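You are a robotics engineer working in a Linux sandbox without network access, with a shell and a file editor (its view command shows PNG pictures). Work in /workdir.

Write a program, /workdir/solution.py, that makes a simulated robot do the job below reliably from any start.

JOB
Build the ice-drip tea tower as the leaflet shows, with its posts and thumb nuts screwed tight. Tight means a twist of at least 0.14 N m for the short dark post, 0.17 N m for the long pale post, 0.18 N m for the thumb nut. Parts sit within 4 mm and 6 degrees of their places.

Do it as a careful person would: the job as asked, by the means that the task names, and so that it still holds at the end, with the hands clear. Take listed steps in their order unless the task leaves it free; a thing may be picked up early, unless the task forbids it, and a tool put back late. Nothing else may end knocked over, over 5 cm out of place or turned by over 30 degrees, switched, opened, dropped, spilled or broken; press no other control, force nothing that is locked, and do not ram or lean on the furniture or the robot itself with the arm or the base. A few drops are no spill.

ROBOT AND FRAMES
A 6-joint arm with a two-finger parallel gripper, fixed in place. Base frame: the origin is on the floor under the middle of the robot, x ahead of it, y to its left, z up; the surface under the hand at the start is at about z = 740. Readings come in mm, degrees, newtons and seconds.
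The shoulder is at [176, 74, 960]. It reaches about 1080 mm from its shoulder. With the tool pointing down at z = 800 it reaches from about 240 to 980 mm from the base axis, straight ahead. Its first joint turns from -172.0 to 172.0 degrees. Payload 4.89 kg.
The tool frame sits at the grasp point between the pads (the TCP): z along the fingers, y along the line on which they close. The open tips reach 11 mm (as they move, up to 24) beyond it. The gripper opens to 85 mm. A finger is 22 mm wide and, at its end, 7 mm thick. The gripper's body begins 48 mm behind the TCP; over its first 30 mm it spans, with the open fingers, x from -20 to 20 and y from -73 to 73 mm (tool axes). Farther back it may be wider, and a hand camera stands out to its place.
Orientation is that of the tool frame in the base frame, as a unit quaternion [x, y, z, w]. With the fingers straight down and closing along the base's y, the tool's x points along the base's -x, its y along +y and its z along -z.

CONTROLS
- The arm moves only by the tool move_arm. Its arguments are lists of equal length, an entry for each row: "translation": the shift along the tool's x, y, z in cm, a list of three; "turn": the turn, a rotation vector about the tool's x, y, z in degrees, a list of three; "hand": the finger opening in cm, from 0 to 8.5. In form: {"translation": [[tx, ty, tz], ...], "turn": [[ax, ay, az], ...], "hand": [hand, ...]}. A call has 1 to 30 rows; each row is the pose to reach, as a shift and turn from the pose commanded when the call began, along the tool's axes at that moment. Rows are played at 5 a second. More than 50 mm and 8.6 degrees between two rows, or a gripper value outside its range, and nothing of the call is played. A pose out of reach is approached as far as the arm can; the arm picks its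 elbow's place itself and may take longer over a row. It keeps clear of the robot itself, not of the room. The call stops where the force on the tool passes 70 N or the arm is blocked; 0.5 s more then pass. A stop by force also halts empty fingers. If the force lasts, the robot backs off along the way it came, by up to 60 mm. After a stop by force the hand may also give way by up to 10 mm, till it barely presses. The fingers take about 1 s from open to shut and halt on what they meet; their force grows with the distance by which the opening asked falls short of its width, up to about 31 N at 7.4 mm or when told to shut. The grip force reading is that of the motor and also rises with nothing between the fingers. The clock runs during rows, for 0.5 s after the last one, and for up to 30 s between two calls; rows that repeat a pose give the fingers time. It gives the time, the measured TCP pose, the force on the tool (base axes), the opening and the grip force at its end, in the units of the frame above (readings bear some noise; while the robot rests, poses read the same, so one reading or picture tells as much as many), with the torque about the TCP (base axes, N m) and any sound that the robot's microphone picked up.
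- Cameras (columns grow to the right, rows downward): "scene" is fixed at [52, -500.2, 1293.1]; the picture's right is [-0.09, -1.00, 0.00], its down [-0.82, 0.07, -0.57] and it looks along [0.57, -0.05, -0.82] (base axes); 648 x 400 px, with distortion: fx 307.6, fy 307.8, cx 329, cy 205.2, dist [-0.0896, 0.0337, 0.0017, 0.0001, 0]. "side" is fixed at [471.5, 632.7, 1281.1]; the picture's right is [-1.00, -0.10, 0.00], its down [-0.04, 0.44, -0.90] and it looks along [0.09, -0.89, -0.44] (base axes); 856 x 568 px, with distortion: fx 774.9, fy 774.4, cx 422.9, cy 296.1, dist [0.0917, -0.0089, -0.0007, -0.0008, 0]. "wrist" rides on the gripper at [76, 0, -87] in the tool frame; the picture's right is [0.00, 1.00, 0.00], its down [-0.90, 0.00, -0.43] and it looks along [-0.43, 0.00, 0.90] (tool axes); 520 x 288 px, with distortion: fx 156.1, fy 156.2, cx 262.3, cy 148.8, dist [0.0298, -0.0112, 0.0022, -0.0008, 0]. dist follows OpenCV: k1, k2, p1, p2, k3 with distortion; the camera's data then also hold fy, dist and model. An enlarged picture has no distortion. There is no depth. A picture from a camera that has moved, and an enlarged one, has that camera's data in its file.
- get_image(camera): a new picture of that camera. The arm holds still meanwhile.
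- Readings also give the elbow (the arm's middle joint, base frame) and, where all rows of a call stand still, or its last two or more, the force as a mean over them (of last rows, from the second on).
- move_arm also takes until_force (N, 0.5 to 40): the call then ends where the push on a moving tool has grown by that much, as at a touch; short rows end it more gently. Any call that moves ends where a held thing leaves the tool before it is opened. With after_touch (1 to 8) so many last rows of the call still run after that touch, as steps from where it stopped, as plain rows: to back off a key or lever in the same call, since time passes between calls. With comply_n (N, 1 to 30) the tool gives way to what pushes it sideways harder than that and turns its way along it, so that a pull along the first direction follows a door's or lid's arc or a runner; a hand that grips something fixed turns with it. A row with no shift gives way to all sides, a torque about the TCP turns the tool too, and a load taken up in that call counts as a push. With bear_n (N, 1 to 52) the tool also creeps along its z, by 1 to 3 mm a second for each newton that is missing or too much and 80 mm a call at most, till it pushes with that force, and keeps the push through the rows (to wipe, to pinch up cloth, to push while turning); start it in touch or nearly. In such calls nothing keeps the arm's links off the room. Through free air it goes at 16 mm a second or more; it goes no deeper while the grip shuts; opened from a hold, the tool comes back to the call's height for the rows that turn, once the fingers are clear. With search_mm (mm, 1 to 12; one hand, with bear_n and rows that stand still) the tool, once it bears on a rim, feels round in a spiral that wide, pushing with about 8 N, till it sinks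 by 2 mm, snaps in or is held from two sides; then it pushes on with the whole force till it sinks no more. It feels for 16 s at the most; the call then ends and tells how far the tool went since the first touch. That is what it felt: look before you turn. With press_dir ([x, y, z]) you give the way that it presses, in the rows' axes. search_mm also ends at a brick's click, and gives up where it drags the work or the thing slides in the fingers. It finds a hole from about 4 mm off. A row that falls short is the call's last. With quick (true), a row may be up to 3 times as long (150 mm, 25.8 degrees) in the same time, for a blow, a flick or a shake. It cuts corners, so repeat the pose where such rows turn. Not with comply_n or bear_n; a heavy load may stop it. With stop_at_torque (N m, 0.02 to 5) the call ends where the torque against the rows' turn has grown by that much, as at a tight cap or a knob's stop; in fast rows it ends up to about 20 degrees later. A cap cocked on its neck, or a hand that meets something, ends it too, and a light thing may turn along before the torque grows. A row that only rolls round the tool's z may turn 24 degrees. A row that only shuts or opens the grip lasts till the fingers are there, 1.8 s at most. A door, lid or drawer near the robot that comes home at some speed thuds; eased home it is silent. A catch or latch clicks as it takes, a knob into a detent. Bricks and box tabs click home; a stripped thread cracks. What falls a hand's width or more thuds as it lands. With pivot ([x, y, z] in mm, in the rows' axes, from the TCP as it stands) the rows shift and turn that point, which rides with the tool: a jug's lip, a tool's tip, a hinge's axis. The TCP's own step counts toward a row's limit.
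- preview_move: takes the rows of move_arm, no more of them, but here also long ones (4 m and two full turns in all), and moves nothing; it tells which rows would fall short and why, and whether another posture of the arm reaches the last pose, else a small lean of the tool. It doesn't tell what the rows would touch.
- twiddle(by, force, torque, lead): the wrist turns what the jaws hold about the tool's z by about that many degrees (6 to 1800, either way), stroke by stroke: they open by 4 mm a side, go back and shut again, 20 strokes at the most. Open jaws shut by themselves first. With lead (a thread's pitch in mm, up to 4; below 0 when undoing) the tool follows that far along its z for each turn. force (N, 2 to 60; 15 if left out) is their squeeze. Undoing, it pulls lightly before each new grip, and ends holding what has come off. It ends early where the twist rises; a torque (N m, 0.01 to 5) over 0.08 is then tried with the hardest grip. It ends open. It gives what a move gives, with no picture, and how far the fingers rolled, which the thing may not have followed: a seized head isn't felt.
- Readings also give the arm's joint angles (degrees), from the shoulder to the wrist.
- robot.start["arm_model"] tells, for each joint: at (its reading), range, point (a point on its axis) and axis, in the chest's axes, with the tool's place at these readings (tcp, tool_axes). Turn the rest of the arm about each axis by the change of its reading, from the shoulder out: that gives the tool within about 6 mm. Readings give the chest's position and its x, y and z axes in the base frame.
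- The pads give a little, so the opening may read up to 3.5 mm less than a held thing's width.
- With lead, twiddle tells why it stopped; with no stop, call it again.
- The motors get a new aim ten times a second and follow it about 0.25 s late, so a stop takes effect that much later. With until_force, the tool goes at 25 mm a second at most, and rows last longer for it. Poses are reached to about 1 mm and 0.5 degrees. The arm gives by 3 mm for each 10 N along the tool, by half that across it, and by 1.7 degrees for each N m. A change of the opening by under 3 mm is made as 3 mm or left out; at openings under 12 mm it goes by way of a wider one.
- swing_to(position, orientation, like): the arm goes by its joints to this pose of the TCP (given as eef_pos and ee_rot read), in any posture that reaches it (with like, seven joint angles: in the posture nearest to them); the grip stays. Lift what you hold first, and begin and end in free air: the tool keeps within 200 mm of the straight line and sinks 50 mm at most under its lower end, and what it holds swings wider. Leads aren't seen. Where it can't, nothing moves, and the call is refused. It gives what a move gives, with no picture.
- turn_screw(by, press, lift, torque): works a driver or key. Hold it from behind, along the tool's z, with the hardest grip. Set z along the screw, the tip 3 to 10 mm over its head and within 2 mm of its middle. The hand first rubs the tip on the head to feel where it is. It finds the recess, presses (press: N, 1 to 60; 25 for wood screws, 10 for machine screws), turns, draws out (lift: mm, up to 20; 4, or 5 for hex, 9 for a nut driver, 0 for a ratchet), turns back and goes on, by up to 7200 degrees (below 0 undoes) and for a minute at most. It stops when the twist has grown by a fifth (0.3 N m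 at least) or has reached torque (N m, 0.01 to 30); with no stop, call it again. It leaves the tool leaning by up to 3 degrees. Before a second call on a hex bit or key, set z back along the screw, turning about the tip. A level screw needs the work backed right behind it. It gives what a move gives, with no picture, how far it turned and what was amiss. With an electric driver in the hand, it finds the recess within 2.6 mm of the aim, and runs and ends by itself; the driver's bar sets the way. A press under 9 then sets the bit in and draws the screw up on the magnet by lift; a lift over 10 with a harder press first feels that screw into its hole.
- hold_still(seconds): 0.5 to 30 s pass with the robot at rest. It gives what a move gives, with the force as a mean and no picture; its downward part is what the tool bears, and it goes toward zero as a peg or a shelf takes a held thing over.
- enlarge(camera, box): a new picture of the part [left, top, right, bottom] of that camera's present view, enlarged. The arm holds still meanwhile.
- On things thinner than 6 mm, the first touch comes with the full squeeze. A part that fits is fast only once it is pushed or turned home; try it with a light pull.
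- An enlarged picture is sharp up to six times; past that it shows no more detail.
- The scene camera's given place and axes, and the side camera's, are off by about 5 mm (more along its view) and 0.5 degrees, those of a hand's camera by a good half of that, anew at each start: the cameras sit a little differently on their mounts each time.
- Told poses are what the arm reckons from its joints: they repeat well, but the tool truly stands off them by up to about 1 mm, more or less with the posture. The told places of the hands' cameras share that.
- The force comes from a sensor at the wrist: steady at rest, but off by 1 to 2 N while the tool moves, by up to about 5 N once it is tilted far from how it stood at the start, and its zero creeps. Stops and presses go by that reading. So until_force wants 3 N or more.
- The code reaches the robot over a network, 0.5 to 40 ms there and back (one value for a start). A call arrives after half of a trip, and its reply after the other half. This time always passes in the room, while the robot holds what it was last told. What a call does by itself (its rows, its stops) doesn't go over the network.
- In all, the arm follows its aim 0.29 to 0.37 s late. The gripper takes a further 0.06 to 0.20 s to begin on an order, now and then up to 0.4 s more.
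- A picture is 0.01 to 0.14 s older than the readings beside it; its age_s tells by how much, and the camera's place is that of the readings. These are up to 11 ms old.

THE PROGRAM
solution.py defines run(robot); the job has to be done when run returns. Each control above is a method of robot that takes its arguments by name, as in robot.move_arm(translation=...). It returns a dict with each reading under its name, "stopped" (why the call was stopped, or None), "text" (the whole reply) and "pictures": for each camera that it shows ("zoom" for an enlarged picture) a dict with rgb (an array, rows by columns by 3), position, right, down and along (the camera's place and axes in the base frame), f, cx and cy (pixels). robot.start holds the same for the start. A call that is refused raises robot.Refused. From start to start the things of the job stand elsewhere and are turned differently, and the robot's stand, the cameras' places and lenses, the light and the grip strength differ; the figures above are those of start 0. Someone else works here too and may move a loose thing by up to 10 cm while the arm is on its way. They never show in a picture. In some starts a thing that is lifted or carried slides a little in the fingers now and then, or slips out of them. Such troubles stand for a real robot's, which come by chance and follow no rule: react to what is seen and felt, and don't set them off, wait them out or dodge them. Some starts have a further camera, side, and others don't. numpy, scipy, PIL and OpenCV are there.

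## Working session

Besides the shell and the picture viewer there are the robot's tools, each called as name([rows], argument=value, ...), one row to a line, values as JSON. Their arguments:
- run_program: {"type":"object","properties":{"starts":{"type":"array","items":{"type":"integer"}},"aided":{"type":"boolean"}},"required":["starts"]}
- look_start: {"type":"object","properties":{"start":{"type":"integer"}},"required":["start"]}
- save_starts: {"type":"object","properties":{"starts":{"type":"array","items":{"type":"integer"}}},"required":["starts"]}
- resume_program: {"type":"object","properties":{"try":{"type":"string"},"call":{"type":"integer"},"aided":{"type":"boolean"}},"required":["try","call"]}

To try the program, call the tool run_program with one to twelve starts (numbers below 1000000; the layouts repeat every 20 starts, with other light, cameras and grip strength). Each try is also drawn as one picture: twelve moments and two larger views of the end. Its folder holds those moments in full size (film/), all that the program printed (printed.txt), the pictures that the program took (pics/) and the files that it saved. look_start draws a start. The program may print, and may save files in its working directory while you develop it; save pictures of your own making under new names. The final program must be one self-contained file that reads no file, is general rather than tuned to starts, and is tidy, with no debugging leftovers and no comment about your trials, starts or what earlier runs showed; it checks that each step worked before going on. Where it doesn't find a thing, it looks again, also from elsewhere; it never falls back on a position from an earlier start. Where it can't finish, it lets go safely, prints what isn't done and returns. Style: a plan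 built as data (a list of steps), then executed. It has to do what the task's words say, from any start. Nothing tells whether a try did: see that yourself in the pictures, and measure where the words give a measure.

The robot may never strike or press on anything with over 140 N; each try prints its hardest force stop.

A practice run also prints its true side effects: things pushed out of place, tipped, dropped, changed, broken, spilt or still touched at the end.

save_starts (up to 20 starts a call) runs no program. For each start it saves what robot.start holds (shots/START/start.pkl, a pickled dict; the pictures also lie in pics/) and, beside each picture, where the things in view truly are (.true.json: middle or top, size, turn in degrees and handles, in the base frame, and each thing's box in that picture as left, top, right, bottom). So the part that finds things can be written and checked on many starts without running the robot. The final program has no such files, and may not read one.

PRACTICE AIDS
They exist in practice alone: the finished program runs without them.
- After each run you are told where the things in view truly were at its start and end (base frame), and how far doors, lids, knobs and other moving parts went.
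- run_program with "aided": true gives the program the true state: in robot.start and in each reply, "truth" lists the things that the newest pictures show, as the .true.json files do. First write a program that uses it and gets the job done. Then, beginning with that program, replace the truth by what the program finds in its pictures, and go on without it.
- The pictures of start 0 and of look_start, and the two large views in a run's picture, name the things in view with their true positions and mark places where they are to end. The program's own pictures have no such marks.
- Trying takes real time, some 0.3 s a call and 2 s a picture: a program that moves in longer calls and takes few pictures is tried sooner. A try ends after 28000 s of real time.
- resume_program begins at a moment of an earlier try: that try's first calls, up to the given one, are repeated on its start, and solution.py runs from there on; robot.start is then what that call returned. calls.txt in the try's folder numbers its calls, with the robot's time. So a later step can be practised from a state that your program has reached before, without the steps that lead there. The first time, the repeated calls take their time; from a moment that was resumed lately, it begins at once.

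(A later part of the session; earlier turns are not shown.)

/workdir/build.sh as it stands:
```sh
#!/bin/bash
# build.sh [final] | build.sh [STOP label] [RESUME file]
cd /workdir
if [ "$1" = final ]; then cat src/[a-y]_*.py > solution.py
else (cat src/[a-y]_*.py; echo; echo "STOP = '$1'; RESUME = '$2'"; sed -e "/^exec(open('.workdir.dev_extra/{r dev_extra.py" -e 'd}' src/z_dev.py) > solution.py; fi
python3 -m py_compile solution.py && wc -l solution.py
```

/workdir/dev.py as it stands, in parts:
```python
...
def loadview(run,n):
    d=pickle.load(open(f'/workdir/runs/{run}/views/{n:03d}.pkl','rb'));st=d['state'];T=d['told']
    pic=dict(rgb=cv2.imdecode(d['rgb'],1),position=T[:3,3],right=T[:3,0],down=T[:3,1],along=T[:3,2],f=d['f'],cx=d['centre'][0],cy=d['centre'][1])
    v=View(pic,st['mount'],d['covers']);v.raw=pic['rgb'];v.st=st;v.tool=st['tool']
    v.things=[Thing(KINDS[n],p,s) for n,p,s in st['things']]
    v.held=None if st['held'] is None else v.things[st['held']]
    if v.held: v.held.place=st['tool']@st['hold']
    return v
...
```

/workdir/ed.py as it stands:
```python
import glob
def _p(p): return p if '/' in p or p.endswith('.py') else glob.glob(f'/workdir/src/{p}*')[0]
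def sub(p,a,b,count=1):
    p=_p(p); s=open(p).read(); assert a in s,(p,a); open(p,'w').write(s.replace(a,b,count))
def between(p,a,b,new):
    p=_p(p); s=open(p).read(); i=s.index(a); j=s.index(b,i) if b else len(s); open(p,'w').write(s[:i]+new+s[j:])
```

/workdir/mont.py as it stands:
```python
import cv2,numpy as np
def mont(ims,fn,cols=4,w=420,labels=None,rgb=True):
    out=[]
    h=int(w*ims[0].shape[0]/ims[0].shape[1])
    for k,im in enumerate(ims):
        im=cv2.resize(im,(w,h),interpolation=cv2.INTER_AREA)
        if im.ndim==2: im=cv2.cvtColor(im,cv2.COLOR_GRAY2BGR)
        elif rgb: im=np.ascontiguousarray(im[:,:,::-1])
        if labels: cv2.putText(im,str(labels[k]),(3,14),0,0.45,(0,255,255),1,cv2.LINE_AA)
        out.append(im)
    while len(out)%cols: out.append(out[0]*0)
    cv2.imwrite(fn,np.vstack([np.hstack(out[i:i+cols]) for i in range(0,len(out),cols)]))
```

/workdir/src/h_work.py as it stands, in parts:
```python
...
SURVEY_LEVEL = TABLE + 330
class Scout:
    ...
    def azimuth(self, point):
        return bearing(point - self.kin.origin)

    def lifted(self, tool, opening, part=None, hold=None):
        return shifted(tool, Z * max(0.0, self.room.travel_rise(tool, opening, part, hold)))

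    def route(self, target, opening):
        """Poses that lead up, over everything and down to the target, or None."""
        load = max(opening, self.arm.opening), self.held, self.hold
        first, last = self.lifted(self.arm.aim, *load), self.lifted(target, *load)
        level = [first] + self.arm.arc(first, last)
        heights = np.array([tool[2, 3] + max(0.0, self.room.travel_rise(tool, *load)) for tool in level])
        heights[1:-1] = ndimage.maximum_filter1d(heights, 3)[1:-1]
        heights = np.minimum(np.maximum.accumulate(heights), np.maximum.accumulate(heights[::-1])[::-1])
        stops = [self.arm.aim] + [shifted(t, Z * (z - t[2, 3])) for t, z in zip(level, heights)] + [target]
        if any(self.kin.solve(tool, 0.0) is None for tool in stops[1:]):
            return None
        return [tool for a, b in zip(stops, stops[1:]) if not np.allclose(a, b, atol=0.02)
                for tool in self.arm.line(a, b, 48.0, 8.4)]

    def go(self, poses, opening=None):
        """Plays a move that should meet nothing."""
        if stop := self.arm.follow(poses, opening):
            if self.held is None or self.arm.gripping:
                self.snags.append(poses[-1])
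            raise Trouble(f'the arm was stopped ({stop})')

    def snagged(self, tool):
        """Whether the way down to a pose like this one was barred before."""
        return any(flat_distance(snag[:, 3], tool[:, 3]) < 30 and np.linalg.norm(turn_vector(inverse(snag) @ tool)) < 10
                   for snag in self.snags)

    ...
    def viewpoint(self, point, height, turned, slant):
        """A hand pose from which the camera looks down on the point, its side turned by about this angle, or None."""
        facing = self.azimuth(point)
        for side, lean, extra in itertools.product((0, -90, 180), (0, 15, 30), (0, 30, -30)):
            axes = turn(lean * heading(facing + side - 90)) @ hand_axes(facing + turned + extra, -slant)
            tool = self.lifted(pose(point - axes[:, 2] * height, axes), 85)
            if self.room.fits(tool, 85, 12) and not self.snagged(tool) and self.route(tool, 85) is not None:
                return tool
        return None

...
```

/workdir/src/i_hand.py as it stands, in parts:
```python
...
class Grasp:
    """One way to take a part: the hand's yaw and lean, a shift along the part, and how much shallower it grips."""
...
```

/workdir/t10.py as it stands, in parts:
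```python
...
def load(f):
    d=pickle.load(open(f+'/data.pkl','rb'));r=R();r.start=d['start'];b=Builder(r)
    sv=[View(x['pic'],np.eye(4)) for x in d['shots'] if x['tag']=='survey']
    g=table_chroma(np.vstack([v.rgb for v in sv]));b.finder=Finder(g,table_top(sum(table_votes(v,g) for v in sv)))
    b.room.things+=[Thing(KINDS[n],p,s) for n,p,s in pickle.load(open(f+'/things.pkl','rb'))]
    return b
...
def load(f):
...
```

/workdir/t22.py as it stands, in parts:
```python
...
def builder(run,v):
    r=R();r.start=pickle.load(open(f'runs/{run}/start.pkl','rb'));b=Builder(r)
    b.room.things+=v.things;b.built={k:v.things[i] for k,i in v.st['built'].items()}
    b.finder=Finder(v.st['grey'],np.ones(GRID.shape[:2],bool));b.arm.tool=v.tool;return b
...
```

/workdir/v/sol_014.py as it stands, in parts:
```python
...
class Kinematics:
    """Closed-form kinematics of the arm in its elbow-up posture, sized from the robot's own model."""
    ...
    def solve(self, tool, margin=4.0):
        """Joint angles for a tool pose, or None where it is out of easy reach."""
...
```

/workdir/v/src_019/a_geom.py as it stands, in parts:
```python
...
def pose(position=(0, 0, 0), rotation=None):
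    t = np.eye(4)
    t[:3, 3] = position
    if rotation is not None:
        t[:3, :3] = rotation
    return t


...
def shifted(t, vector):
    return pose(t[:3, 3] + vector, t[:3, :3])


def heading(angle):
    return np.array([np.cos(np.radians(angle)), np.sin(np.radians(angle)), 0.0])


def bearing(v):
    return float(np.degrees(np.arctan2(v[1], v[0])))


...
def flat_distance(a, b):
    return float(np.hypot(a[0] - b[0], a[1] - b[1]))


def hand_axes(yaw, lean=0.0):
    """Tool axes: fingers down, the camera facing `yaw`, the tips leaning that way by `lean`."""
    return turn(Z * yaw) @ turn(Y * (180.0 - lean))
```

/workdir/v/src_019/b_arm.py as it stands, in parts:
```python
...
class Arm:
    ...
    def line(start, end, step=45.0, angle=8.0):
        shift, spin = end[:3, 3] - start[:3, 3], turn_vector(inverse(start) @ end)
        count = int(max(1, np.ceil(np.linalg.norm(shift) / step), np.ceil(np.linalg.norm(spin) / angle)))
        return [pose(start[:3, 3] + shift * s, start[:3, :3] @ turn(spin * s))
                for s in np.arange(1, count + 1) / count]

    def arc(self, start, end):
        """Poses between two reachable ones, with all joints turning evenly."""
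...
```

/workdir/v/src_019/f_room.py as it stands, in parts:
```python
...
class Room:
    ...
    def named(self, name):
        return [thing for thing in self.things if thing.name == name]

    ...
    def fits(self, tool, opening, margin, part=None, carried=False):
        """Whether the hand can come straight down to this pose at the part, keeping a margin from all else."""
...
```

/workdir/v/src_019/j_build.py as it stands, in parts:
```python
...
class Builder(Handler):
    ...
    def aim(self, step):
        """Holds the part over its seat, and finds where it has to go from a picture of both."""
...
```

```bash
cd /workdir; grep -n -A22 "def screw" v/sol_011.py | head -60; grep -n -B3 -A3 "hand_axes(bearing" v/sol_014.py; sed -n '86,96p' runs/014_start42/calls.txt; python3 - <<'E'
from dev import *
for run,ns in (('014_start42',(35,36)),('020_start61',(27,))):
    for n in ns:
        v=loadview(run,n);k=Kinematics(pickle.load(open(f'runs/{run}/start.pkl','rb')));print(run,n,k.solve(v.tool,-5),v.tool[:3,0])
E
```

```text
1600:    def screw(self, step, part):
1601-        grip = GRIPS[step.name]
1602-        part.place = pose(part.place[:3, 3], turn(Z * bearing(part.place[:3, 0])))
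1603-        view = self.camera.frame(apply(part.place, part.shape.corners), 10)
1604-        part.place = self.fit_member(part, [view], [1, 1, 0.5, 0, 0, 3 * (part.kind.symmetry > 0)])
1605-        height = grip.station + tip_reach(grip.width) - grip.depth
1606-        self.arm.move(self.arm.corrected(pose(apply(part.place, Z * height), hand_axes(bearing(self.arm.aim[:3, 0])))))
1607-        for _ in range(3):
1608-            reply = self.arm.note(self.robot.twiddle(by=1800, force=20, torque=step.torque * 1.35, lead=1.25))
1609-            self.arm.aim = self.arm.tool.copy()
1610-            part.place = part.place @ pose(rotation=turn(Z * -reply['fingers rolled']))
1611-            if reply['stopped']:
1612-                break
1613-        part.place[2, 3] = TABLE + step.height
1614-
1615-
1616-def run(robot):
1617-    builder = Builder(robot)
1618-    builder.survey()
1619-    builder.built['base'] = builder.room.named('base')[0]
1620-    for step in PLAN:
1621-        builder.put(step)
1622-
1757-        score, place = self.fit_member(part, [view], [place], [1, 1, 0.5, 0, 0, 3 * (part.kind.symmetry > 0)])
1758-        if score < 0.3:
1759-            raise Trouble(f'the {step.name} has not stayed on its stud')
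1760:        over, axes = grip.station + tip_reach(grip.width) - grip.depth, hand_axes(bearing(self.arm.aim[:3, 0]))
1761-        sunk, stalls = 0.0, 0
1762-        while stalls < 2 and sunk < step.thread + 4:
1763-            tool = pose([*place[:2, 3], TABLE + step.height + max(0.0, step.thread - sunk) + over], axes)
86 134.1 s move_arm
87 134.1 s enlarge
88 138.7 s move_arm
89 139.9 s move_arm
90 201.6 s twiddle
91 202.9 s move_arm
92 238.1 s twiddle
93 239.3 s move_arm
94 240.9 s move_arm
95 240.9 s enlarge
96 245.6 s move_arm
014_start42 35 [-66.93  13.98 124.21 138.07  89.81   0.64] [-0.38  0.92  0.  ]
014_start42 36 [-62.82  11.3  103.23 114.66  90.22  56.16] [ 0.48  0.87 -0.  ]
020_start61 27 [-51.4   28.18 102.39 130.57  90.51  -2.62] [-0.66  0.75  0.  ]
```

```bash
cd /workdir; python3 - <<'E'
from ed import *
sub('j_build', "hand_axes(bearing(self.arm.aim[:3, 0]))", "hand_axes(bearing(-self.arm.aim[:3, 0]))")
sub('h_work', "self.kin.solve(tool, 0.0) is None for tool in stops[1:]", "self.kin.solve(tool, -1.0) is None for tool in stops[1:]")
E
grep -n -B14 -A12 "no way leads" runs/020_start76/log.txt | cut -c1-220; ./lg.sh 020_start77 | head -40
```

```text
30-[  83.7 c48 p22] > put first dark post
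31-[  83.7 c48 p22]  > choose first dark post
32-[  83.7 c48 p22]  < choose (<grasp dark post yaw-135 lean-36 skew54 open49 along0>,T[780.  40. 740.]) cpu2.6
33-[  83.7 c48 p22]  > take <grasp dark post yaw-135 lean-36 skew54 open49 along0>
34-[  97.6 c51 p23]     confirm view23 True <dark post [ 815.  -447.2  752.5] tilt90 s0.89> moved [-0.2 -1.2  0. ] 0.3 TRUE d[-0.   0.2 -0.5] tilt90
35-[  99.2 c53 p24]     confirm view24 False <dark post [ 815.  -447.2  752.5] tilt90 s0.89> moved [0. 0. 0.] 0.0 
36-[  99.2 c53 p24]  < take False 
37-[  99.2 c53 p24]  > find_again <dark post [ 815.  -447.2  752.5] tilt90 s0.89>
38-[ 100.8 c54 p24]   > look_for <<run_path>.Kind object at 0x7f70007d7f00> [ 815.   -447.18  752.5 ] (T[ 848.9 -412.5  752.5]) 170
39-[ 107.0 c58 p26]      locate dark post (view25,view26) (<dark post [ 790.9 -491.1  752.5] tilt90 s0.73>) TRUE d[ 0.1 -0.9 -0.5] tilt90
40-[ 107.0 c58 p26]   < look_for True 
41-[ 107.0 c58 p26]  > choose first dark post
42-[ 107.0 c58 p26]  < choose (<grasp dark post yaw46 lean24 skew66 open49 along0>,T[780.  40. 740.]) cpu5.4
43-[ 107.0 c58 p26]  > take <grasp dark post yaw46 lean24 skew66 open49 along0>
44:[ 107.0 c58 p26]   !! TROUBLE no way leads there
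45-[ 107.0 c58 p26] > recover first dark post
46-[ 114.5 c59 p26]    . move 1 hand 61.1    [ 815.  -446.9  984. ] F [-0.1  0.1 -0.1] op 61.2 0.0 
47-[ 125.9 c65 p28]    tower (view27,view28) True base moved [-0.2  0. ] 0.0 TRUE d[ 0.4 -0.7  0.5] tilt0
48-[ 125.9 c65 p28]  > find_again <dark post [ 790.9 -491.1  752.5] tilt90 s0.73> ()
49-[ 127.0 c66 p28]   > look_for <<run_path>.Kind object at 0x7f70007d7f00> [ 790.89 -491.05  752.5 ] (T[ 824.9 -456.4  752.5]) 170
50-[ 135.4 c70 p30]      locate dark post (view29,view30) (<dark post [ 790.8 -490.9  752.5] tilt90 s0.72>) TRUE d[ 0.2 -1.1 -0.5] tilt90
51-[ 135.4 c70 p30]   < look_for True 
52-[ 135.4 c70 p30] > put first dark post
53-[ 135.4 c70 p30]  > choose first dark post
54-[ 135.4 c70 p30]  < choose (<grasp dark post yaw46 lean12 skew78 open41 along0>,T[780.  40. 740.]) cpu5.7
55-[ 135.4 c70 p30]  > take <grasp dark post yaw46 lean12 skew78 open41 along0>
56-[ 143.6 c72 p31]     confirm view31 True <dark post [ 790.9 -491.1  752.5] tilt90 s0.87> moved [ 0.1 -0.3  0. ] 0.0 TRUE d[ 0.1 -0.9 -0.5] tilt90
== 020_start77
: 58 c40 locate ice funnel (view18,view19) (<ice funnel [ 347.9 -474.5 786. ] tilt0 s0.46>) TRUE d[0.1 1.5 0. ] tilt0
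: 74 c47 locate closer (view20,view21,view22) (<ice funnel [ 348.1 -474.4 786. ] tilt0 s0.49>) TRUE d[-0.1 1.4 0. ] tilt0
second dark : 238 c104 > find_again <dark post [800. 20. 752.5] tilt90 s0.78>
second dark : 244 c109 locate dark post (view39,view40) (<dark post [800. 20. 752.5] tilt90 s0.74>) TRUE d[-1. 1. -0.5] tilt90
second dark : 287 c135 . move 17 hand 16.0 stopped in row 14: the held thing left the tool [ 572.4 -424.9 939. ] F [-0.2 0. 0.3] op 15.6 0.1
second dark : 287 c135 !! TROUBLE the arm was stopped (stopped in row 14: the held thing left the tool; the commanded pose is now the measured one)
second dark : 287 c135 > recover second dark post
second dark : 297 c142 > find_again <dark post [ 572.9 -425.5 812.5] tilt0 s0.81> (T[ 559. -440. 767.7])
second dark : 307 c148 locate dark post (view50,view51) (<dark post [ 702.2 -419.5 759. ] tilt82 s0.71>,<dark post [ 521.2 -604.9 784.5] tilt90 s0.26>) TRUE d[-1.2 1.5 3. ] tilt81
second dark : 318 c150 confirm view52 True <dark post [ 703.1 -419.4 759. ] tilt82 s0.81> moved [1. 0. 0.] -0.0 TRUE d[-2.1 1.4 3. ] tilt81
second dark : 320 c152 confirm view53 True <dark post [ 703.7 -419.9 759. ] tilt82 s0.76> moved [ 0.6 -0.4 0. ] -0.0 TRUE d[-2.7 1.9 3. ] tilt81
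second dark : 322 c154 confirm view54 True <dark post [ 705.9 -419.9 759. ] tilt82 s0.59> moved [ 2.2 -0. 0. ] -0.0 TRUE d[-4.9 1.9 3. ] tilt81
second dark : 328 c158 . move 20 hand 19.9 stopped in row 6: the held thing left the tool [ 627.6 -498.5 905.9] F [0.2 0. 1. ] op 19.2 0.0
second dark : 328 c158 !! TROUBLE the arm was stopped (stopped in row 6: the held thing left the tool; the commanded pose is now the measured one)
second dark : 328 c158 > recover second dark post
second dark : 339 c165 > find_again <dark post [ 624.1 -494.7 768.7] tilt73 s0.59> ()
second dark : 349 c171 locate dark post (view57,view58) (<dark post [ 680.8 -483. 752.5] tilt90 s0.67>) TRUE d[ 0.2 1. -0.5] tilt90
second dark : 400 c205 member (view68) dark post 0.84 on base [-75.6 0.4 28.2] tilt0.0 TRUE d[0.6 2.3 0.3] tilt0
second dark : 406 c207 !! SHORT row 3 (row 3: joint 6 at its end (1 is at the shoulder); short by 1.0 mm and 8.0 degrees) [ 558. -440.3 837.8]
second dark : 406 c207 !! TROUBLE the arm was stopped (row 3 (row 3: joint 6 at its end (1 is at the shoulder); short by 1.0 mm and 8.0 degrees))
second dark : 406 c207 > recover second dark post
second dark : 408 c209 tower () False base moved [0. 0.] 0.0 TRUE d[-0.1 1.2 0.5] tilt0
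second dark : 408 c209 tower () False base moved [0. 0.] 0.0 TRUE d[-0.1 1.2 0.5] tilt0
second dark : 408 c209 !! TROUBLE the tower is not to be seen
second dark : 408 c209 > recover second dark post
second dark : 416 c211 tower () False base moved [0. 0.] 0.0 TRUE d[-0.1 1.2 0.5] tilt0
second dark : 416 c211 tower () False base moved [0. 0.] 0.0 TRUE d[-0.1 1.2 0.5] tilt0
second dark : 416 c211 !! TROUBLE the tower is not to be seen
```

```bash
cd /workdir; python3 - <<'E'
from ed import *
between('h_work', "    def route(self", "    def go(", '''    def route(self, target, opening):
        """Poses that lead up, over everything and down to the target, if need be nearer to the robot; or None."""
        load = max(opening, self.arm.opening), self.held, self.hold
        first, last = self.lifted(self.arm.aim, *load), self.lifted(target, *load)
        facing = self.azimuth(first[:3, 3] / 2 + last[:3, 3] / 2)
        home = pose(self.kin.origin * [1, 1, 0] + heading(facing) * 480 + Z * SURVEY_LEVEL, hand_axes(facing))
        for corners in ([first, last], [first, home, last]):
            level = [first] + [tool for a, b in zip(corners, corners[1:]) for tool in self.arm.arc(a, b)]
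            heights = np.array([self.lifted(tool, *load)[2, 3] for tool in level])
            heights[1:-1] = ndimage.maximum_filter1d(heights, 3)[1:-1]
            heights = np.minimum(np.maximum.accumulate(heights), np.maximum.accumulate(heights[::-1])[::-1])
            stops = [self.arm.aim] + [shifted(t, Z * (z - t[2, 3])) for t, z in zip(level, heights)] + [target]
            if all(self.kin.solve(tool, -1.0) is not None for tool in stops[1:]):
                return [tool for a, b in zip(stops, stops[1:]) if not np.allclose(a, b, atol=0.02)
                        for tool in self.arm.line(a, b, 48.0, 8.4)]
        return None

''')
E
cat > t49.py <<'E'
from t22 import *
run='020_start76';v=loadview(run,26);b=builder(run,v);b.arm.aim=v.tool;b.arm.opening=49
w=loadview(run,27);b.room.things[:]=w.things;b.built={k:w.things[i] for k,i in w.st['built'].items()}
p=min(b.room.named('dark post'),key=lambda t:flat_distance(t.middle,[790,-491]))
g=Grasp(p,46,24);T=b.lifted(g.tool,49);print(v.tool[:3,3],b.kin.solve(v.tool),T[:3,3],b.kin.solve(T,1))
r=b.route(T,49);print(None if r is None else [t[:3,3].round() for t in r])
E
python3 t49.py
```

```text
[ 815.1 -446.9  984. ] None [ 783.37 -498.82  891.83] [-49.89  60.31  37.47  95.17  66.13 -96.44]
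[array([ 812., -459.,  984.]), array([ 807., -470.,  963.]), array([ 800., -481.,  943.]), array([ 792., -490.,  924.]), array([ 783., -499.,  892.])]
```

```bash
cd /workdir; python3 - <<'E'
from ed import *
sub('h_work', "            if self.room.fits(tool, 85, 12) and not self.snagged(tool) and self.route(tool, 85) is not None:\n", "            if (self.kin.solve(tool) is not None and self.room.fits(tool, 85, 12) and not self.snagged(tool)\n                    and self.route(tool, 85) is not None):\n")
E
./build.sh
```

```text
2099 solution.py
```

run_program(starts=[61,63,65,70,76,77,78,79], aided=true)

```text
start 61: the program ran to its end; ended at 1439 s after 508 calls; force stops 0; side effects: none; picture: runs/021_start61/film.png
truly, at the start (base frame, mm): tower base middle [495.0, -450.0, 757.0], turned -124.0 degrees; glass beaker middle [158.0, -670.0, 773.0], turned -119.0 degrees; tower shelf middle [720.0, -293.0, 757.0], turned -122.0 degrees; seat ring middle [402.0, -371.0, 749.0], turned 139.0 degrees; tower shelf middle [796.0, -341.0, 757.0], turned -122.0 degrees; seat ring middle [625.0, -760.0, 749.0], turned 128.0 degrees; leaf funnel middle [623.0, -530.0, 776.0], turned 10.0 degrees; leaf basket middle [210.0, -916.0, 758.0], turned -164.0 degrees; drip plate middle [325.0, -586.0, 748.0], turned -126.0 degrees; ice funnel middle [556.0, -628.0, 786.0], turned -10.0 degrees; funnel lid middle [545.0, -852.0, 748.0], turned 132.0 degrees; valve needle middle [263.0, -819.0, 796.0], turned -136.0 degrees; short dark post middle [803.0, -70.0, 752.0], turned -142.0 degrees; long pale post middle [565.0, -301.0, 797.0], turned -121.0 degrees; thumb nut middle [525.0, -244.0, 748.0], turned 95.0 degrees; short dark post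 middle [641.0, -111.0, 752.0], turned 0.0 degrees
truly, at the end (base frame, mm): tower base middle [495.0, -449.0, 757.0], turned -123.0 degrees; glass beaker middle [494.0, -449.0, 791.0], turned -101.0 degrees; tower shelf middle [495.0, -449.0, 951.0], turned 56.0 degrees; seat ring middle [495.0, -449.0, 956.0], turned 137.0 degrees; tower shelf middle [494.0, -449.0, 847.0], turned -124.0 degrees; seat ring middle [494.0, -450.0, 852.0], turned 58.0 degrees; leaf funnel middle [495.0, -450.0, 871.0], turned -11.0 degrees; leaf basket middle [495.0, -450.0, 897.0], turned -176.0 degrees; drip plate middle [494.0, -450.0, 916.0], turned -124.0 degrees; ice funnel middle [495.0, -448.0, 985.0], turned -7.0 degrees; funnel lid middle [495.0, -448.0, 1033.0], turned 143.0 degrees; valve needle middle [495.0, -449.0, 1008.0], turned -108.0 degrees; short dark post middle [536.0, -386.0, 813.0], turned 107.0 degrees; long pale post middle [453.0, -512.0, 909.0], turned -103.0 degrees; thumb nut middle [453.0, -512.0, 964.0], turned 52.0 degrees; short dark post middle [453.0, -512.0, 813.0], turned -148.0 degrees
The tower is built, its posts and nuts screwed tight.
built 17 t 1438.9

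start 63: the program ran to its end; ended at 1383 s after 498 calls; force stops 0; side effects: none; picture: runs/021_start63/film.png
truly, at the start (base frame, mm): tower base middle [560.0, -373.0, 757.0], turned -48.0 degrees; glass beaker middle [230.0, -256.0, 773.0], turned -12.0 degrees; tower shelf middle [708.0, -52.0, 757.0], turned -152.0 degrees; seat ring middle [139.0, -540.0, 749.0], turned -96.0 degrees; tower shelf middle [751.0, -131.0, 757.0], turned -152.0 degrees; seat ring middle [173.0, -345.0, 749.0], turned -67.0 degrees; leaf funnel middle [450.0, -562.0, 776.0], turned 80.0 degrees; leaf basket middle [397.0, -106.0, 758.0], turned -84.0 degrees; drip plate middle [297.0, -454.0, 748.0], turned -84.0 degrees; ice funnel middle [409.0, -389.0, 786.0], turned -42.0 degrees; funnel lid middle [193.0, -620.0, 748.0], turned 150.0 degrees; valve needle middle [287.0, -604.0, 796.0], turned -135.0 degrees; short dark post middle [644.0, -277.0, 752.0], turned -37.0 degrees; long pale post middle [559.0, -10.0, 797.0], turned -145.0 degrees; thumb nut middle [350.0, -280.0, 748.0], turned 30.0 degrees; short dark post middle [417.0, -220.0, 752.0], turned 12.0 degrees
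truly, at the end (base frame, mm): tower base middle [560.0, -373.0, 757.0], turned -48.0 degrees; glass beaker middle [559.0, -374.0, 791.0], turned -19.0 degrees; tower shelf middle [560.0, -373.0, 951.0], turned 132.0 degrees; seat ring middle [560.0, -374.0, 852.0], turned -93.0 degrees; tower shelf middle [559.0, -374.0, 847.0], turned 131.0 degrees; seat ring middle [560.0, -374.0, 956.0], turned -28.0 degrees; leaf funnel middle [560.0, -375.0, 871.0], turned 102.0 degrees; leaf basket middle [560.0, -374.0, 897.0], turned -100.0 degrees; drip plate middle [560.0, -374.0, 916.0], turned -56.0 degrees; ice funnel middle [560.0, -374.0, 985.0], turned -27.0 degrees; funnel lid middle [560.0, -374.0, 1033.0], turned -151.0 degrees; valve needle middle [560.0, -374.0, 1008.0], turned -99.0 degrees; short dark post middle [510.0, -317.0, 813.0], turned 107.0 degrees; long pale post middle [610.0, -429.0, 909.0], turned 155.0 degrees; thumb nut middle [610.0, -429.0, 964.0], turned 31.0 degrees; short dark post middle [610.0, -429.0, 813.0], turned 106.0 degrees
The tower is built, its posts and nuts screwed tight.
built 17 t 1383.2

start 65: the program ran to its end; ended at 1432 s after 533 calls; force stops 0; side effects: none; picture: runs/021_start65/film.png
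truly, at the start (base frame, mm): tower base middle [537.0, -362.0, 757.0], turned -134.0 degrees; glass beaker middle [598.0, -161.0, 773.0], turned 162.0 degrees; tower shelf middle [812.0, -146.0, 757.0], turned -162.0 degrees; seat ring middle [687.0, -399.0, 749.0], turned 88.0 degrees; tower shelf middle [840.0, -232.0, 757.0], turned -162.0 degrees; seat ring middle [228.0, -416.0, 749.0], turned 56.0 degrees; leaf funnel middle [664.0, -551.0, 776.0], turned -5.0 degrees; leaf basket middle [374.0, -430.0, 758.0], turned -113.0 degrees; drip plate middle [186.0, -484.0, 748.0], turned -146.0 degrees; ice funnel middle [284.0, -532.0, 786.0], turned 77.0 degrees; funnel lid middle [321.0, -352.0, 748.0], turned -175.0 degrees; valve needle middle [364.0, -718.0, 796.0], turned -126.0 degrees; short dark post middle [554.0, -91.0, 752.0], turned 15.0 degrees; long pale post middle [697.0, -100.0, 797.0], turned -103.0 degrees; thumb nut middle [745.0, -65.0, 748.0], turned 102.0 degrees; short dark post middle [683.0, -23.0, 752.0], turned -139.0 degrees
truly, at the end (base frame, mm): tower base middle [536.0, -361.0, 757.0], turned -135.0 degrees; glass beaker middle [536.0, -361.0, 791.0], turned 104.0 degrees; tower shelf middle [536.0, -362.0, 951.0], turned 45.0 degrees; seat ring middle [536.0, -361.0, 852.0], turned 30.0 degrees; tower shelf middle [536.0, -361.0, 847.0], turned 45.0 degrees; seat ring middle [536.0, -361.0, 956.0], turned 94.0 degrees; leaf funnel middle [536.0, -361.0, 871.0], turned -37.0 degrees; leaf basket middle [535.0, -361.0, 897.0], turned -164.0 degrees; drip plate middle [535.0, -361.0, 916.0], turned -160.0 degrees; ice funnel middle [536.0, -361.0, 985.0], turned 114.0 degrees; funnel lid middle [536.0, -361.0, 1033.0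], turned -153.0 degrees; valve needle middle [535.0, -361.0, 1008.0], turned -87.0 degrees; short dark post middle [483.0, -414.0, 813.0], turned -79.0 degrees; long pale post middle [483.0, -414.0, 909.0], turned -170.0 degrees; thumb nut middle [589.0, -308.0, 964.0], turned 61.0 degrees; short dark post middle [589.0, -308.0, 813.0], turned 175.0 degrees
The tower is built, its posts and nuts screwed tight.
built 17 t 1431.8

start 70: the program ran to its end; ended at 1537 s after 551 calls; force stops 0; side effects: none; picture: runs/021_start70/film.png
truly, at the start (base frame, mm): tower base middle [565.0, -383.0, 757.0], turned -133.0 degrees; glass beaker middle [735.0, -417.0, 773.0], turned 19.0 degrees; tower shelf middle [728.0, -167.0, 757.0], turned -147.0 degrees; seat ring middle [584.0, -586.0, 749.0], turned 31.0 degrees; tower shelf middle [778.0, -242.0, 757.0], turned -147.0 degrees; seat ring middle [223.0, -487.0, 749.0], turned -46.0 degrees; leaf funnel middle [324.0, -333.0, 776.0], turned 20.0 degrees; leaf basket middle [172.0, -661.0, 758.0], turned -56.0 degrees; drip plate middle [148.0, -522.0, 748.0], turned 109.0 degrees; ice funnel middle [647.0, -525.0, 786.0], turned 141.0 degrees; funnel lid middle [370.0, -870.0, 748.0], turned 98.0 degrees; valve needle middle [314.0, -606.0, 796.0], turned -114.0 degrees; short dark post middle [801.0, -366.0, 752.0], turned 115.0 degrees; long pale post middle [558.0, -103.0, 797.0], turned -124.0 degrees; thumb nut middle [513.0, -128.0, 748.0], turned -150.0 degrees; short dark post middle [445.0, -264.0, 752.0], turned 146.0 degrees
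truly, at the end (base frame, mm): tower base middle [565.0, -388.0, 757.0], turned -138.0 degrees; glass beaker middle [566.0, -388.0, 791.0], turned -178.0 degrees; tower shelf middle [566.0, -388.0, 951.0], turned 42.0 degrees; seat ring middle [566.0, -388.0, 852.0], turned 0.0 degrees; tower shelf middle [566.0, -389.0, 847.0], turned 43.0 degrees; seat ring middle [565.0, -387.0, 956.0], turned -8.0 degrees; leaf funnel middle [566.0, -388.0, 871.0], turned -6.0 degrees; leaf basket middle [566.0, -388.0, 897.0], turned -54.0 degrees; drip plate middle [566.0, -389.0, 916.0], turned 111.0 degrees; ice funnel middle [565.0, -388.0, 985.0], turned 149.0 degrees; funnel lid middle [564.0, -387.0, 1033.0], turned 137.0 degrees; valve needle middle [566.0, -387.0, 1008.0], turned -80.0 degrees; short dark post middle [621.0, -338.0, 813.0], turned 108.0 degrees; long pale post middle [510.0, -439.0, 909.0], turned -163.0 degrees; thumb nut middle [510.0, -439.0, 964.0], turned 157.0 degrees; short dark post middle [510.0, -439.0, 813.0], turned -27.0 degrees
The tower is built, its posts and nuts screwed tight.
built 17 t 1537.1

start 76: the program ran to its end; ended at 1554 s after 575 calls; force stops 0; side effects: none; picture: runs/021_start76/film.png
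truly, at the start (base frame, mm): tower base middle [547.0, -465.0, 757.0], turned -142.0 degrees; glass beaker middle [223.0, -611.0, 773.0], turned 18.0 degrees; tower shelf middle [724.0, -271.0, 757.0], turned -138.0 degrees; seat ring middle [512.0, -317.0, 749.0], turned -166.0 degrees; tower shelf middle [784.0, -337.0, 757.0], turned -138.0 degrees; seat ring middle [143.0, -667.0, 749.0], turned 8.0 degrees; leaf funnel middle [334.0, -568.0, 776.0], turned 129.0 degrees; leaf basket middle [579.0, -631.0, 758.0], turned 154.0 degrees; drip plate middle [366.0, -444.0, 748.0], turned -21.0 degrees; ice funnel middle [513.0, -807.0, 768.0], turned -149.0 degrees; funnel lid middle [299.0, -695.0, 748.0], turned 159.0 degrees; valve needle middle [331.0, -795.0, 796.0], turned -145.0 degrees; short dark post middle [815.0, -447.0, 752.0], turned -134.0 degrees; long pale post middle [589.0, -250.0, 797.0], turned -167.0 degrees; thumb nut middle [674.0, -615.0, 748.0], turned 85.0 degrees; short dark post middle [679.0, -102.0, 752.0], turned 127.0 degrees
truly, at the end (base frame, mm): tower base middle [546.0, -464.0, 757.0], turned -142.0 degrees; glass beaker middle [546.0, -464.0, 791.0], turned 11.0 degrees; tower shelf middle [547.0, -465.0, 951.0], turned 37.0 degrees; seat ring middle [547.0, -464.0, 956.0], turned -173.0 degrees; tower shelf middle [547.0, -464.0, 847.0], turned 37.0 degrees; seat ring middle [547.0, -464.0, 852.0], turned 8.0 degrees; leaf funnel middle [548.0, -464.0, 871.0], turned 111.0 degrees; leaf basket middle [548.0, -464.0, 897.0], turned 122.0 degrees; drip plate middle [547.0, -464.0, 916.0], turned -48.0 degrees; ice funnel middle [546.0, -463.0, 985.0], turned -1.0 degrees; funnel lid middle [546.0, -462.0, 1032.0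], turned -167.0 degrees; valve needle middle [546.0, -463.0, 1008.0], turned -110.0 degrees; short dark post middle [606.0, -418.0, 813.0], turned 102.0 degrees; long pale post middle [487.0, -510.0, 909.0], turned 131.0 degrees; thumb nut middle [606.0, -418.0, 964.0], turned 75.0 degrees; short dark post middle [487.0, -510.0, 813.0], turned -91.0 degrees
drip plate: the plate does not go into its place
The tower is built, its posts and nuts screwed tight.
built 17 t 1553.5

start 77: the program ran to its end; ended at 1440 s after 552 calls; force stops 0; side effects: none; picture: runs/021_start77/film.png
truly, at the start (base frame, mm): tower base middle [609.0, -383.0, 757.0], turned -132.0 degrees; glass beaker middle [696.0, -531.0, 773.0], turned -179.0 degrees; tower shelf middle [767.0, -218.0, 757.0], turned -124.0 degrees; seat ring middle [367.0, -378.0, 749.0], turned 95.0 degrees; tower shelf middle [842.0, -268.0, 757.0], turned -124.0 degrees; seat ring middle [231.0, -493.0, 749.0], turned -167.0 degrees; leaf funnel middle [567.0, -687.0, 764.0], turned -133.0 degrees; leaf basket middle [644.0, -621.0, 758.0], turned 117.0 degrees; drip plate middle [308.0, -613.0, 748.0], turned -5.0 degrees; ice funnel middle [348.0, -473.0, 786.0], turned 127.0 degrees; funnel lid middle [458.0, -806.0, 748.0], turned -70.0 degrees; valve needle middle [393.0, -710.0, 796.0], turned -135.0 degrees; short dark post middle [632.0, -118.0, 752.0], turned -164.0 degrees; long pale post middle [571.0, -163.0, 797.0], turned -138.0 degrees; thumb nut middle [534.0, -241.0, 748.0], turned 167.0 degrees; short dark post middle [972.0, -122.0, 752.0], turned 131.0 degrees
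truly, at the end (base frame, mm): tower base middle [609.0, -383.0, 757.0], turned -132.0 degrees; glass beaker middle [609.0, -382.0, 791.0], turned 148.0 degrees; tower shelf middle [609.0, -382.0, 951.0], turned -133.0 degrees; seat ring middle [609.0, -383.0, 956.0], turned 119.0 degrees; tower shelf middle [609.0, -383.0, 847.0], turned 48.0 degrees; seat ring middle [610.0, -383.0, 852.0], turned -168.0 degrees; leaf funnel middle [610.0, -382.0, 871.0], turned -30.0 degrees; leaf basket middle [611.0, -383.0, 897.0], turned 91.0 degrees; drip plate middle [611.0, -383.0, 916.0], turned -9.0 degrees; ice funnel middle [610.0, -382.0, 985.0], turned 157.0 degrees; funnel lid middle [609.0, -382.0, 1033.0], turned -19.0 degrees; valve needle middle [609.0, -382.0, 1008.0], turned -97.0 degrees; short dark post middle [558.0, -438.0, 813.0], turned 97.0 degrees; long pale post middle [558.0, -438.0, 909.0], turned -155.0 degrees; thumb nut middle [558.0, -438.0, 964.0], turned 82.0 degrees; short dark post middle [659.0, -327.0, 813.0], turned 52.0 degrees
The tower is built, its posts and nuts screwed tight.
built 17 t 1440.4

start 78: the program ran to its end; ended at 1310 s after 474 calls; force stops 0; side effects: none; picture: runs/021_start78/film.png
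truly, at the start (base frame, mm): tower base middle [469.0, -444.0, 757.0], turned -144.0 degrees; glass beaker middle [371.0, -721.0, 773.0], turned 64.0 degrees; tower shelf middle [629.0, -208.0, 757.0], turned -131.0 degrees; seat ring middle [227.0, -488.0, 749.0], turned 64.0 degrees; tower shelf middle [697.0, -267.0, 757.0], turned -131.0 degrees; seat ring middle [238.0, -593.0, 749.0], turned 39.0 degrees; leaf funnel middle [493.0, -640.0, 776.0], turned 40.0 degrees; leaf basket middle [141.0, -449.0, 758.0], turned -81.0 degrees; drip plate middle [297.0, -443.0, 748.0], turned 141.0 degrees; ice funnel middle [491.0, -796.0, 786.0], turned 113.0 degrees; funnel lid middle [88.0, -662.0, 748.0], turned 48.0 degrees; valve needle middle [217.0, -745.0, 796.0], turned -135.0 degrees; short dark post middle [386.0, -299.0, 752.0], turned -78.0 degrees; long pale post middle [525.0, -294.0, 797.0], turned -152.0 degrees; thumb nut middle [278.0, -344.0, 748.0], turned 135.0 degrees; short dark post middle [468.0, -202.0, 752.0], turned -90.0 degrees
truly, at the end (base frame, mm): tower base middle [469.0, -444.0, 757.0], turned -144.0 degrees; glass beaker middle [469.0, -443.0, 791.0], turned 47.0 degrees; tower shelf middle [469.0, -444.0, 951.0], turned 35.0 degrees; seat ring middle [469.0, -444.0, 956.0], turned 95.0 degrees; tower shelf middle [468.0, -443.0, 847.0], turned 35.0 degrees; seat ring middle [469.0, -443.0, 852.0], turned 28.0 degrees; leaf funnel middle [469.0, -443.0, 871.0], turned 12.0 degrees; leaf basket middle [470.0, -444.0, 897.0], turned -86.0 degrees; drip plate middle [470.0, -444.0, 916.0], turned 118.0 degrees; ice funnel middle [469.0, -445.0, 985.0], turned 137.0 degrees; funnel lid middle [468.0, -444.0, 1032.0], turned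 97.0 degrees; valve needle middle [468.0, -444.0, 1008.0], turned -96.0 degrees; short dark post middle [408.0, -487.0, 813.0], turned 84.0 degrees; long pale post middle [408.0, -488.0, 909.0], turned 180.0 degrees; thumb nut middle [408.0, -488.0, 964.0], turned 122.0 degrees; short dark post middle [529.0, -400.0, 813.0], turned -78.0 degrees
The tower is built, its posts and nuts screwed tight.
built 17 t 1309.7

start 79: the program ran to its end; ended at 1388 s after 495 calls; force stops 0; side effects: none; picture: runs/021_start79/film.png
truly, at the start (base frame, mm): tower base middle [472.0, -366.0, 757.0], turned 58.0 degrees; glass beaker middle [430.0, -639.0, 773.0], turned 57.0 degrees; tower shelf middle [699.0, -163.0, 757.0], turned -143.0 degrees; seat ring middle [116.0, -424.0, 749.0], turned 41.0 degrees; tower shelf middle [752.0, -235.0, 757.0], turned -143.0 degrees; seat ring middle [241.0, -448.0, 749.0], turned 160.0 degrees; leaf funnel middle [659.0, -389.0, 776.0], turned 161.0 degrees; leaf basket middle [208.0, -524.0, 758.0], turned 128.0 degrees; drip plate middle [285.0, -313.0, 748.0], turned -26.0 degrees; ice funnel middle [45.0, -533.0, 786.0], turned 146.0 degrees; funnel lid middle [315.0, -750.0, 748.0], turned -166.0 degrees; valve needle middle [252.0, -639.0, 796.0], turned -135.0 degrees; short dark post middle [479.0, -118.0, 752.0], turned 179.0 degrees; long pale post middle [577.0, -32.0, 797.0], turned -172.0 degrees; thumb nut middle [392.0, -165.0, 748.0], turned 131.0 degrees; short dark post middle [368.0, -262.0, 752.0], turned -77.0 degrees
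truly, at the end (base frame, mm): tower base middle [472.0, -366.0, 757.0], turned 58.0 degrees; glass beaker middle [472.0, -365.0, 791.0], turned 55.0 degrees; tower shelf middle [472.0, -366.0, 951.0], turned 57.0 degrees; seat ring middle [471.0, -365.0, 956.0], turned 76.0 degrees; tower shelf middle [471.0, -366.0, 847.0], turned 57.0 degrees; seat ring middle [471.0, -366.0, 852.0], turned 166.0 degrees; leaf funnel middle [471.0, -366.0, 871.0], turned 132.0 degrees; leaf basket middle [471.0, -366.0, 897.0], turned 141.0 degrees; drip plate middle [471.0, -366.0, 916.0], turned -33.0 degrees; ice funnel middle [471.0, -364.0, 985.0], turned 161.0 degrees; funnel lid middle [471.0, -365.0, 1033.0], turned -140.0 degrees; valve needle middle [471.0, -366.0, 1008.0], turned -108.0 degrees; short dark post middle [511.0, -302.0, 813.0], turned -12.0 degrees; long pale post middle [432.0, -429.0, 909.0], turned 135.0 degrees; thumb nut middle [432.0, -429.0, 964.0], turned 85.0 degrees; short dark post middle [432.0, -429.0, 813.0], turned 94.0 degrees
The tower is built, its posts and nuts screwed tight.
built 17 t 1387.5
```

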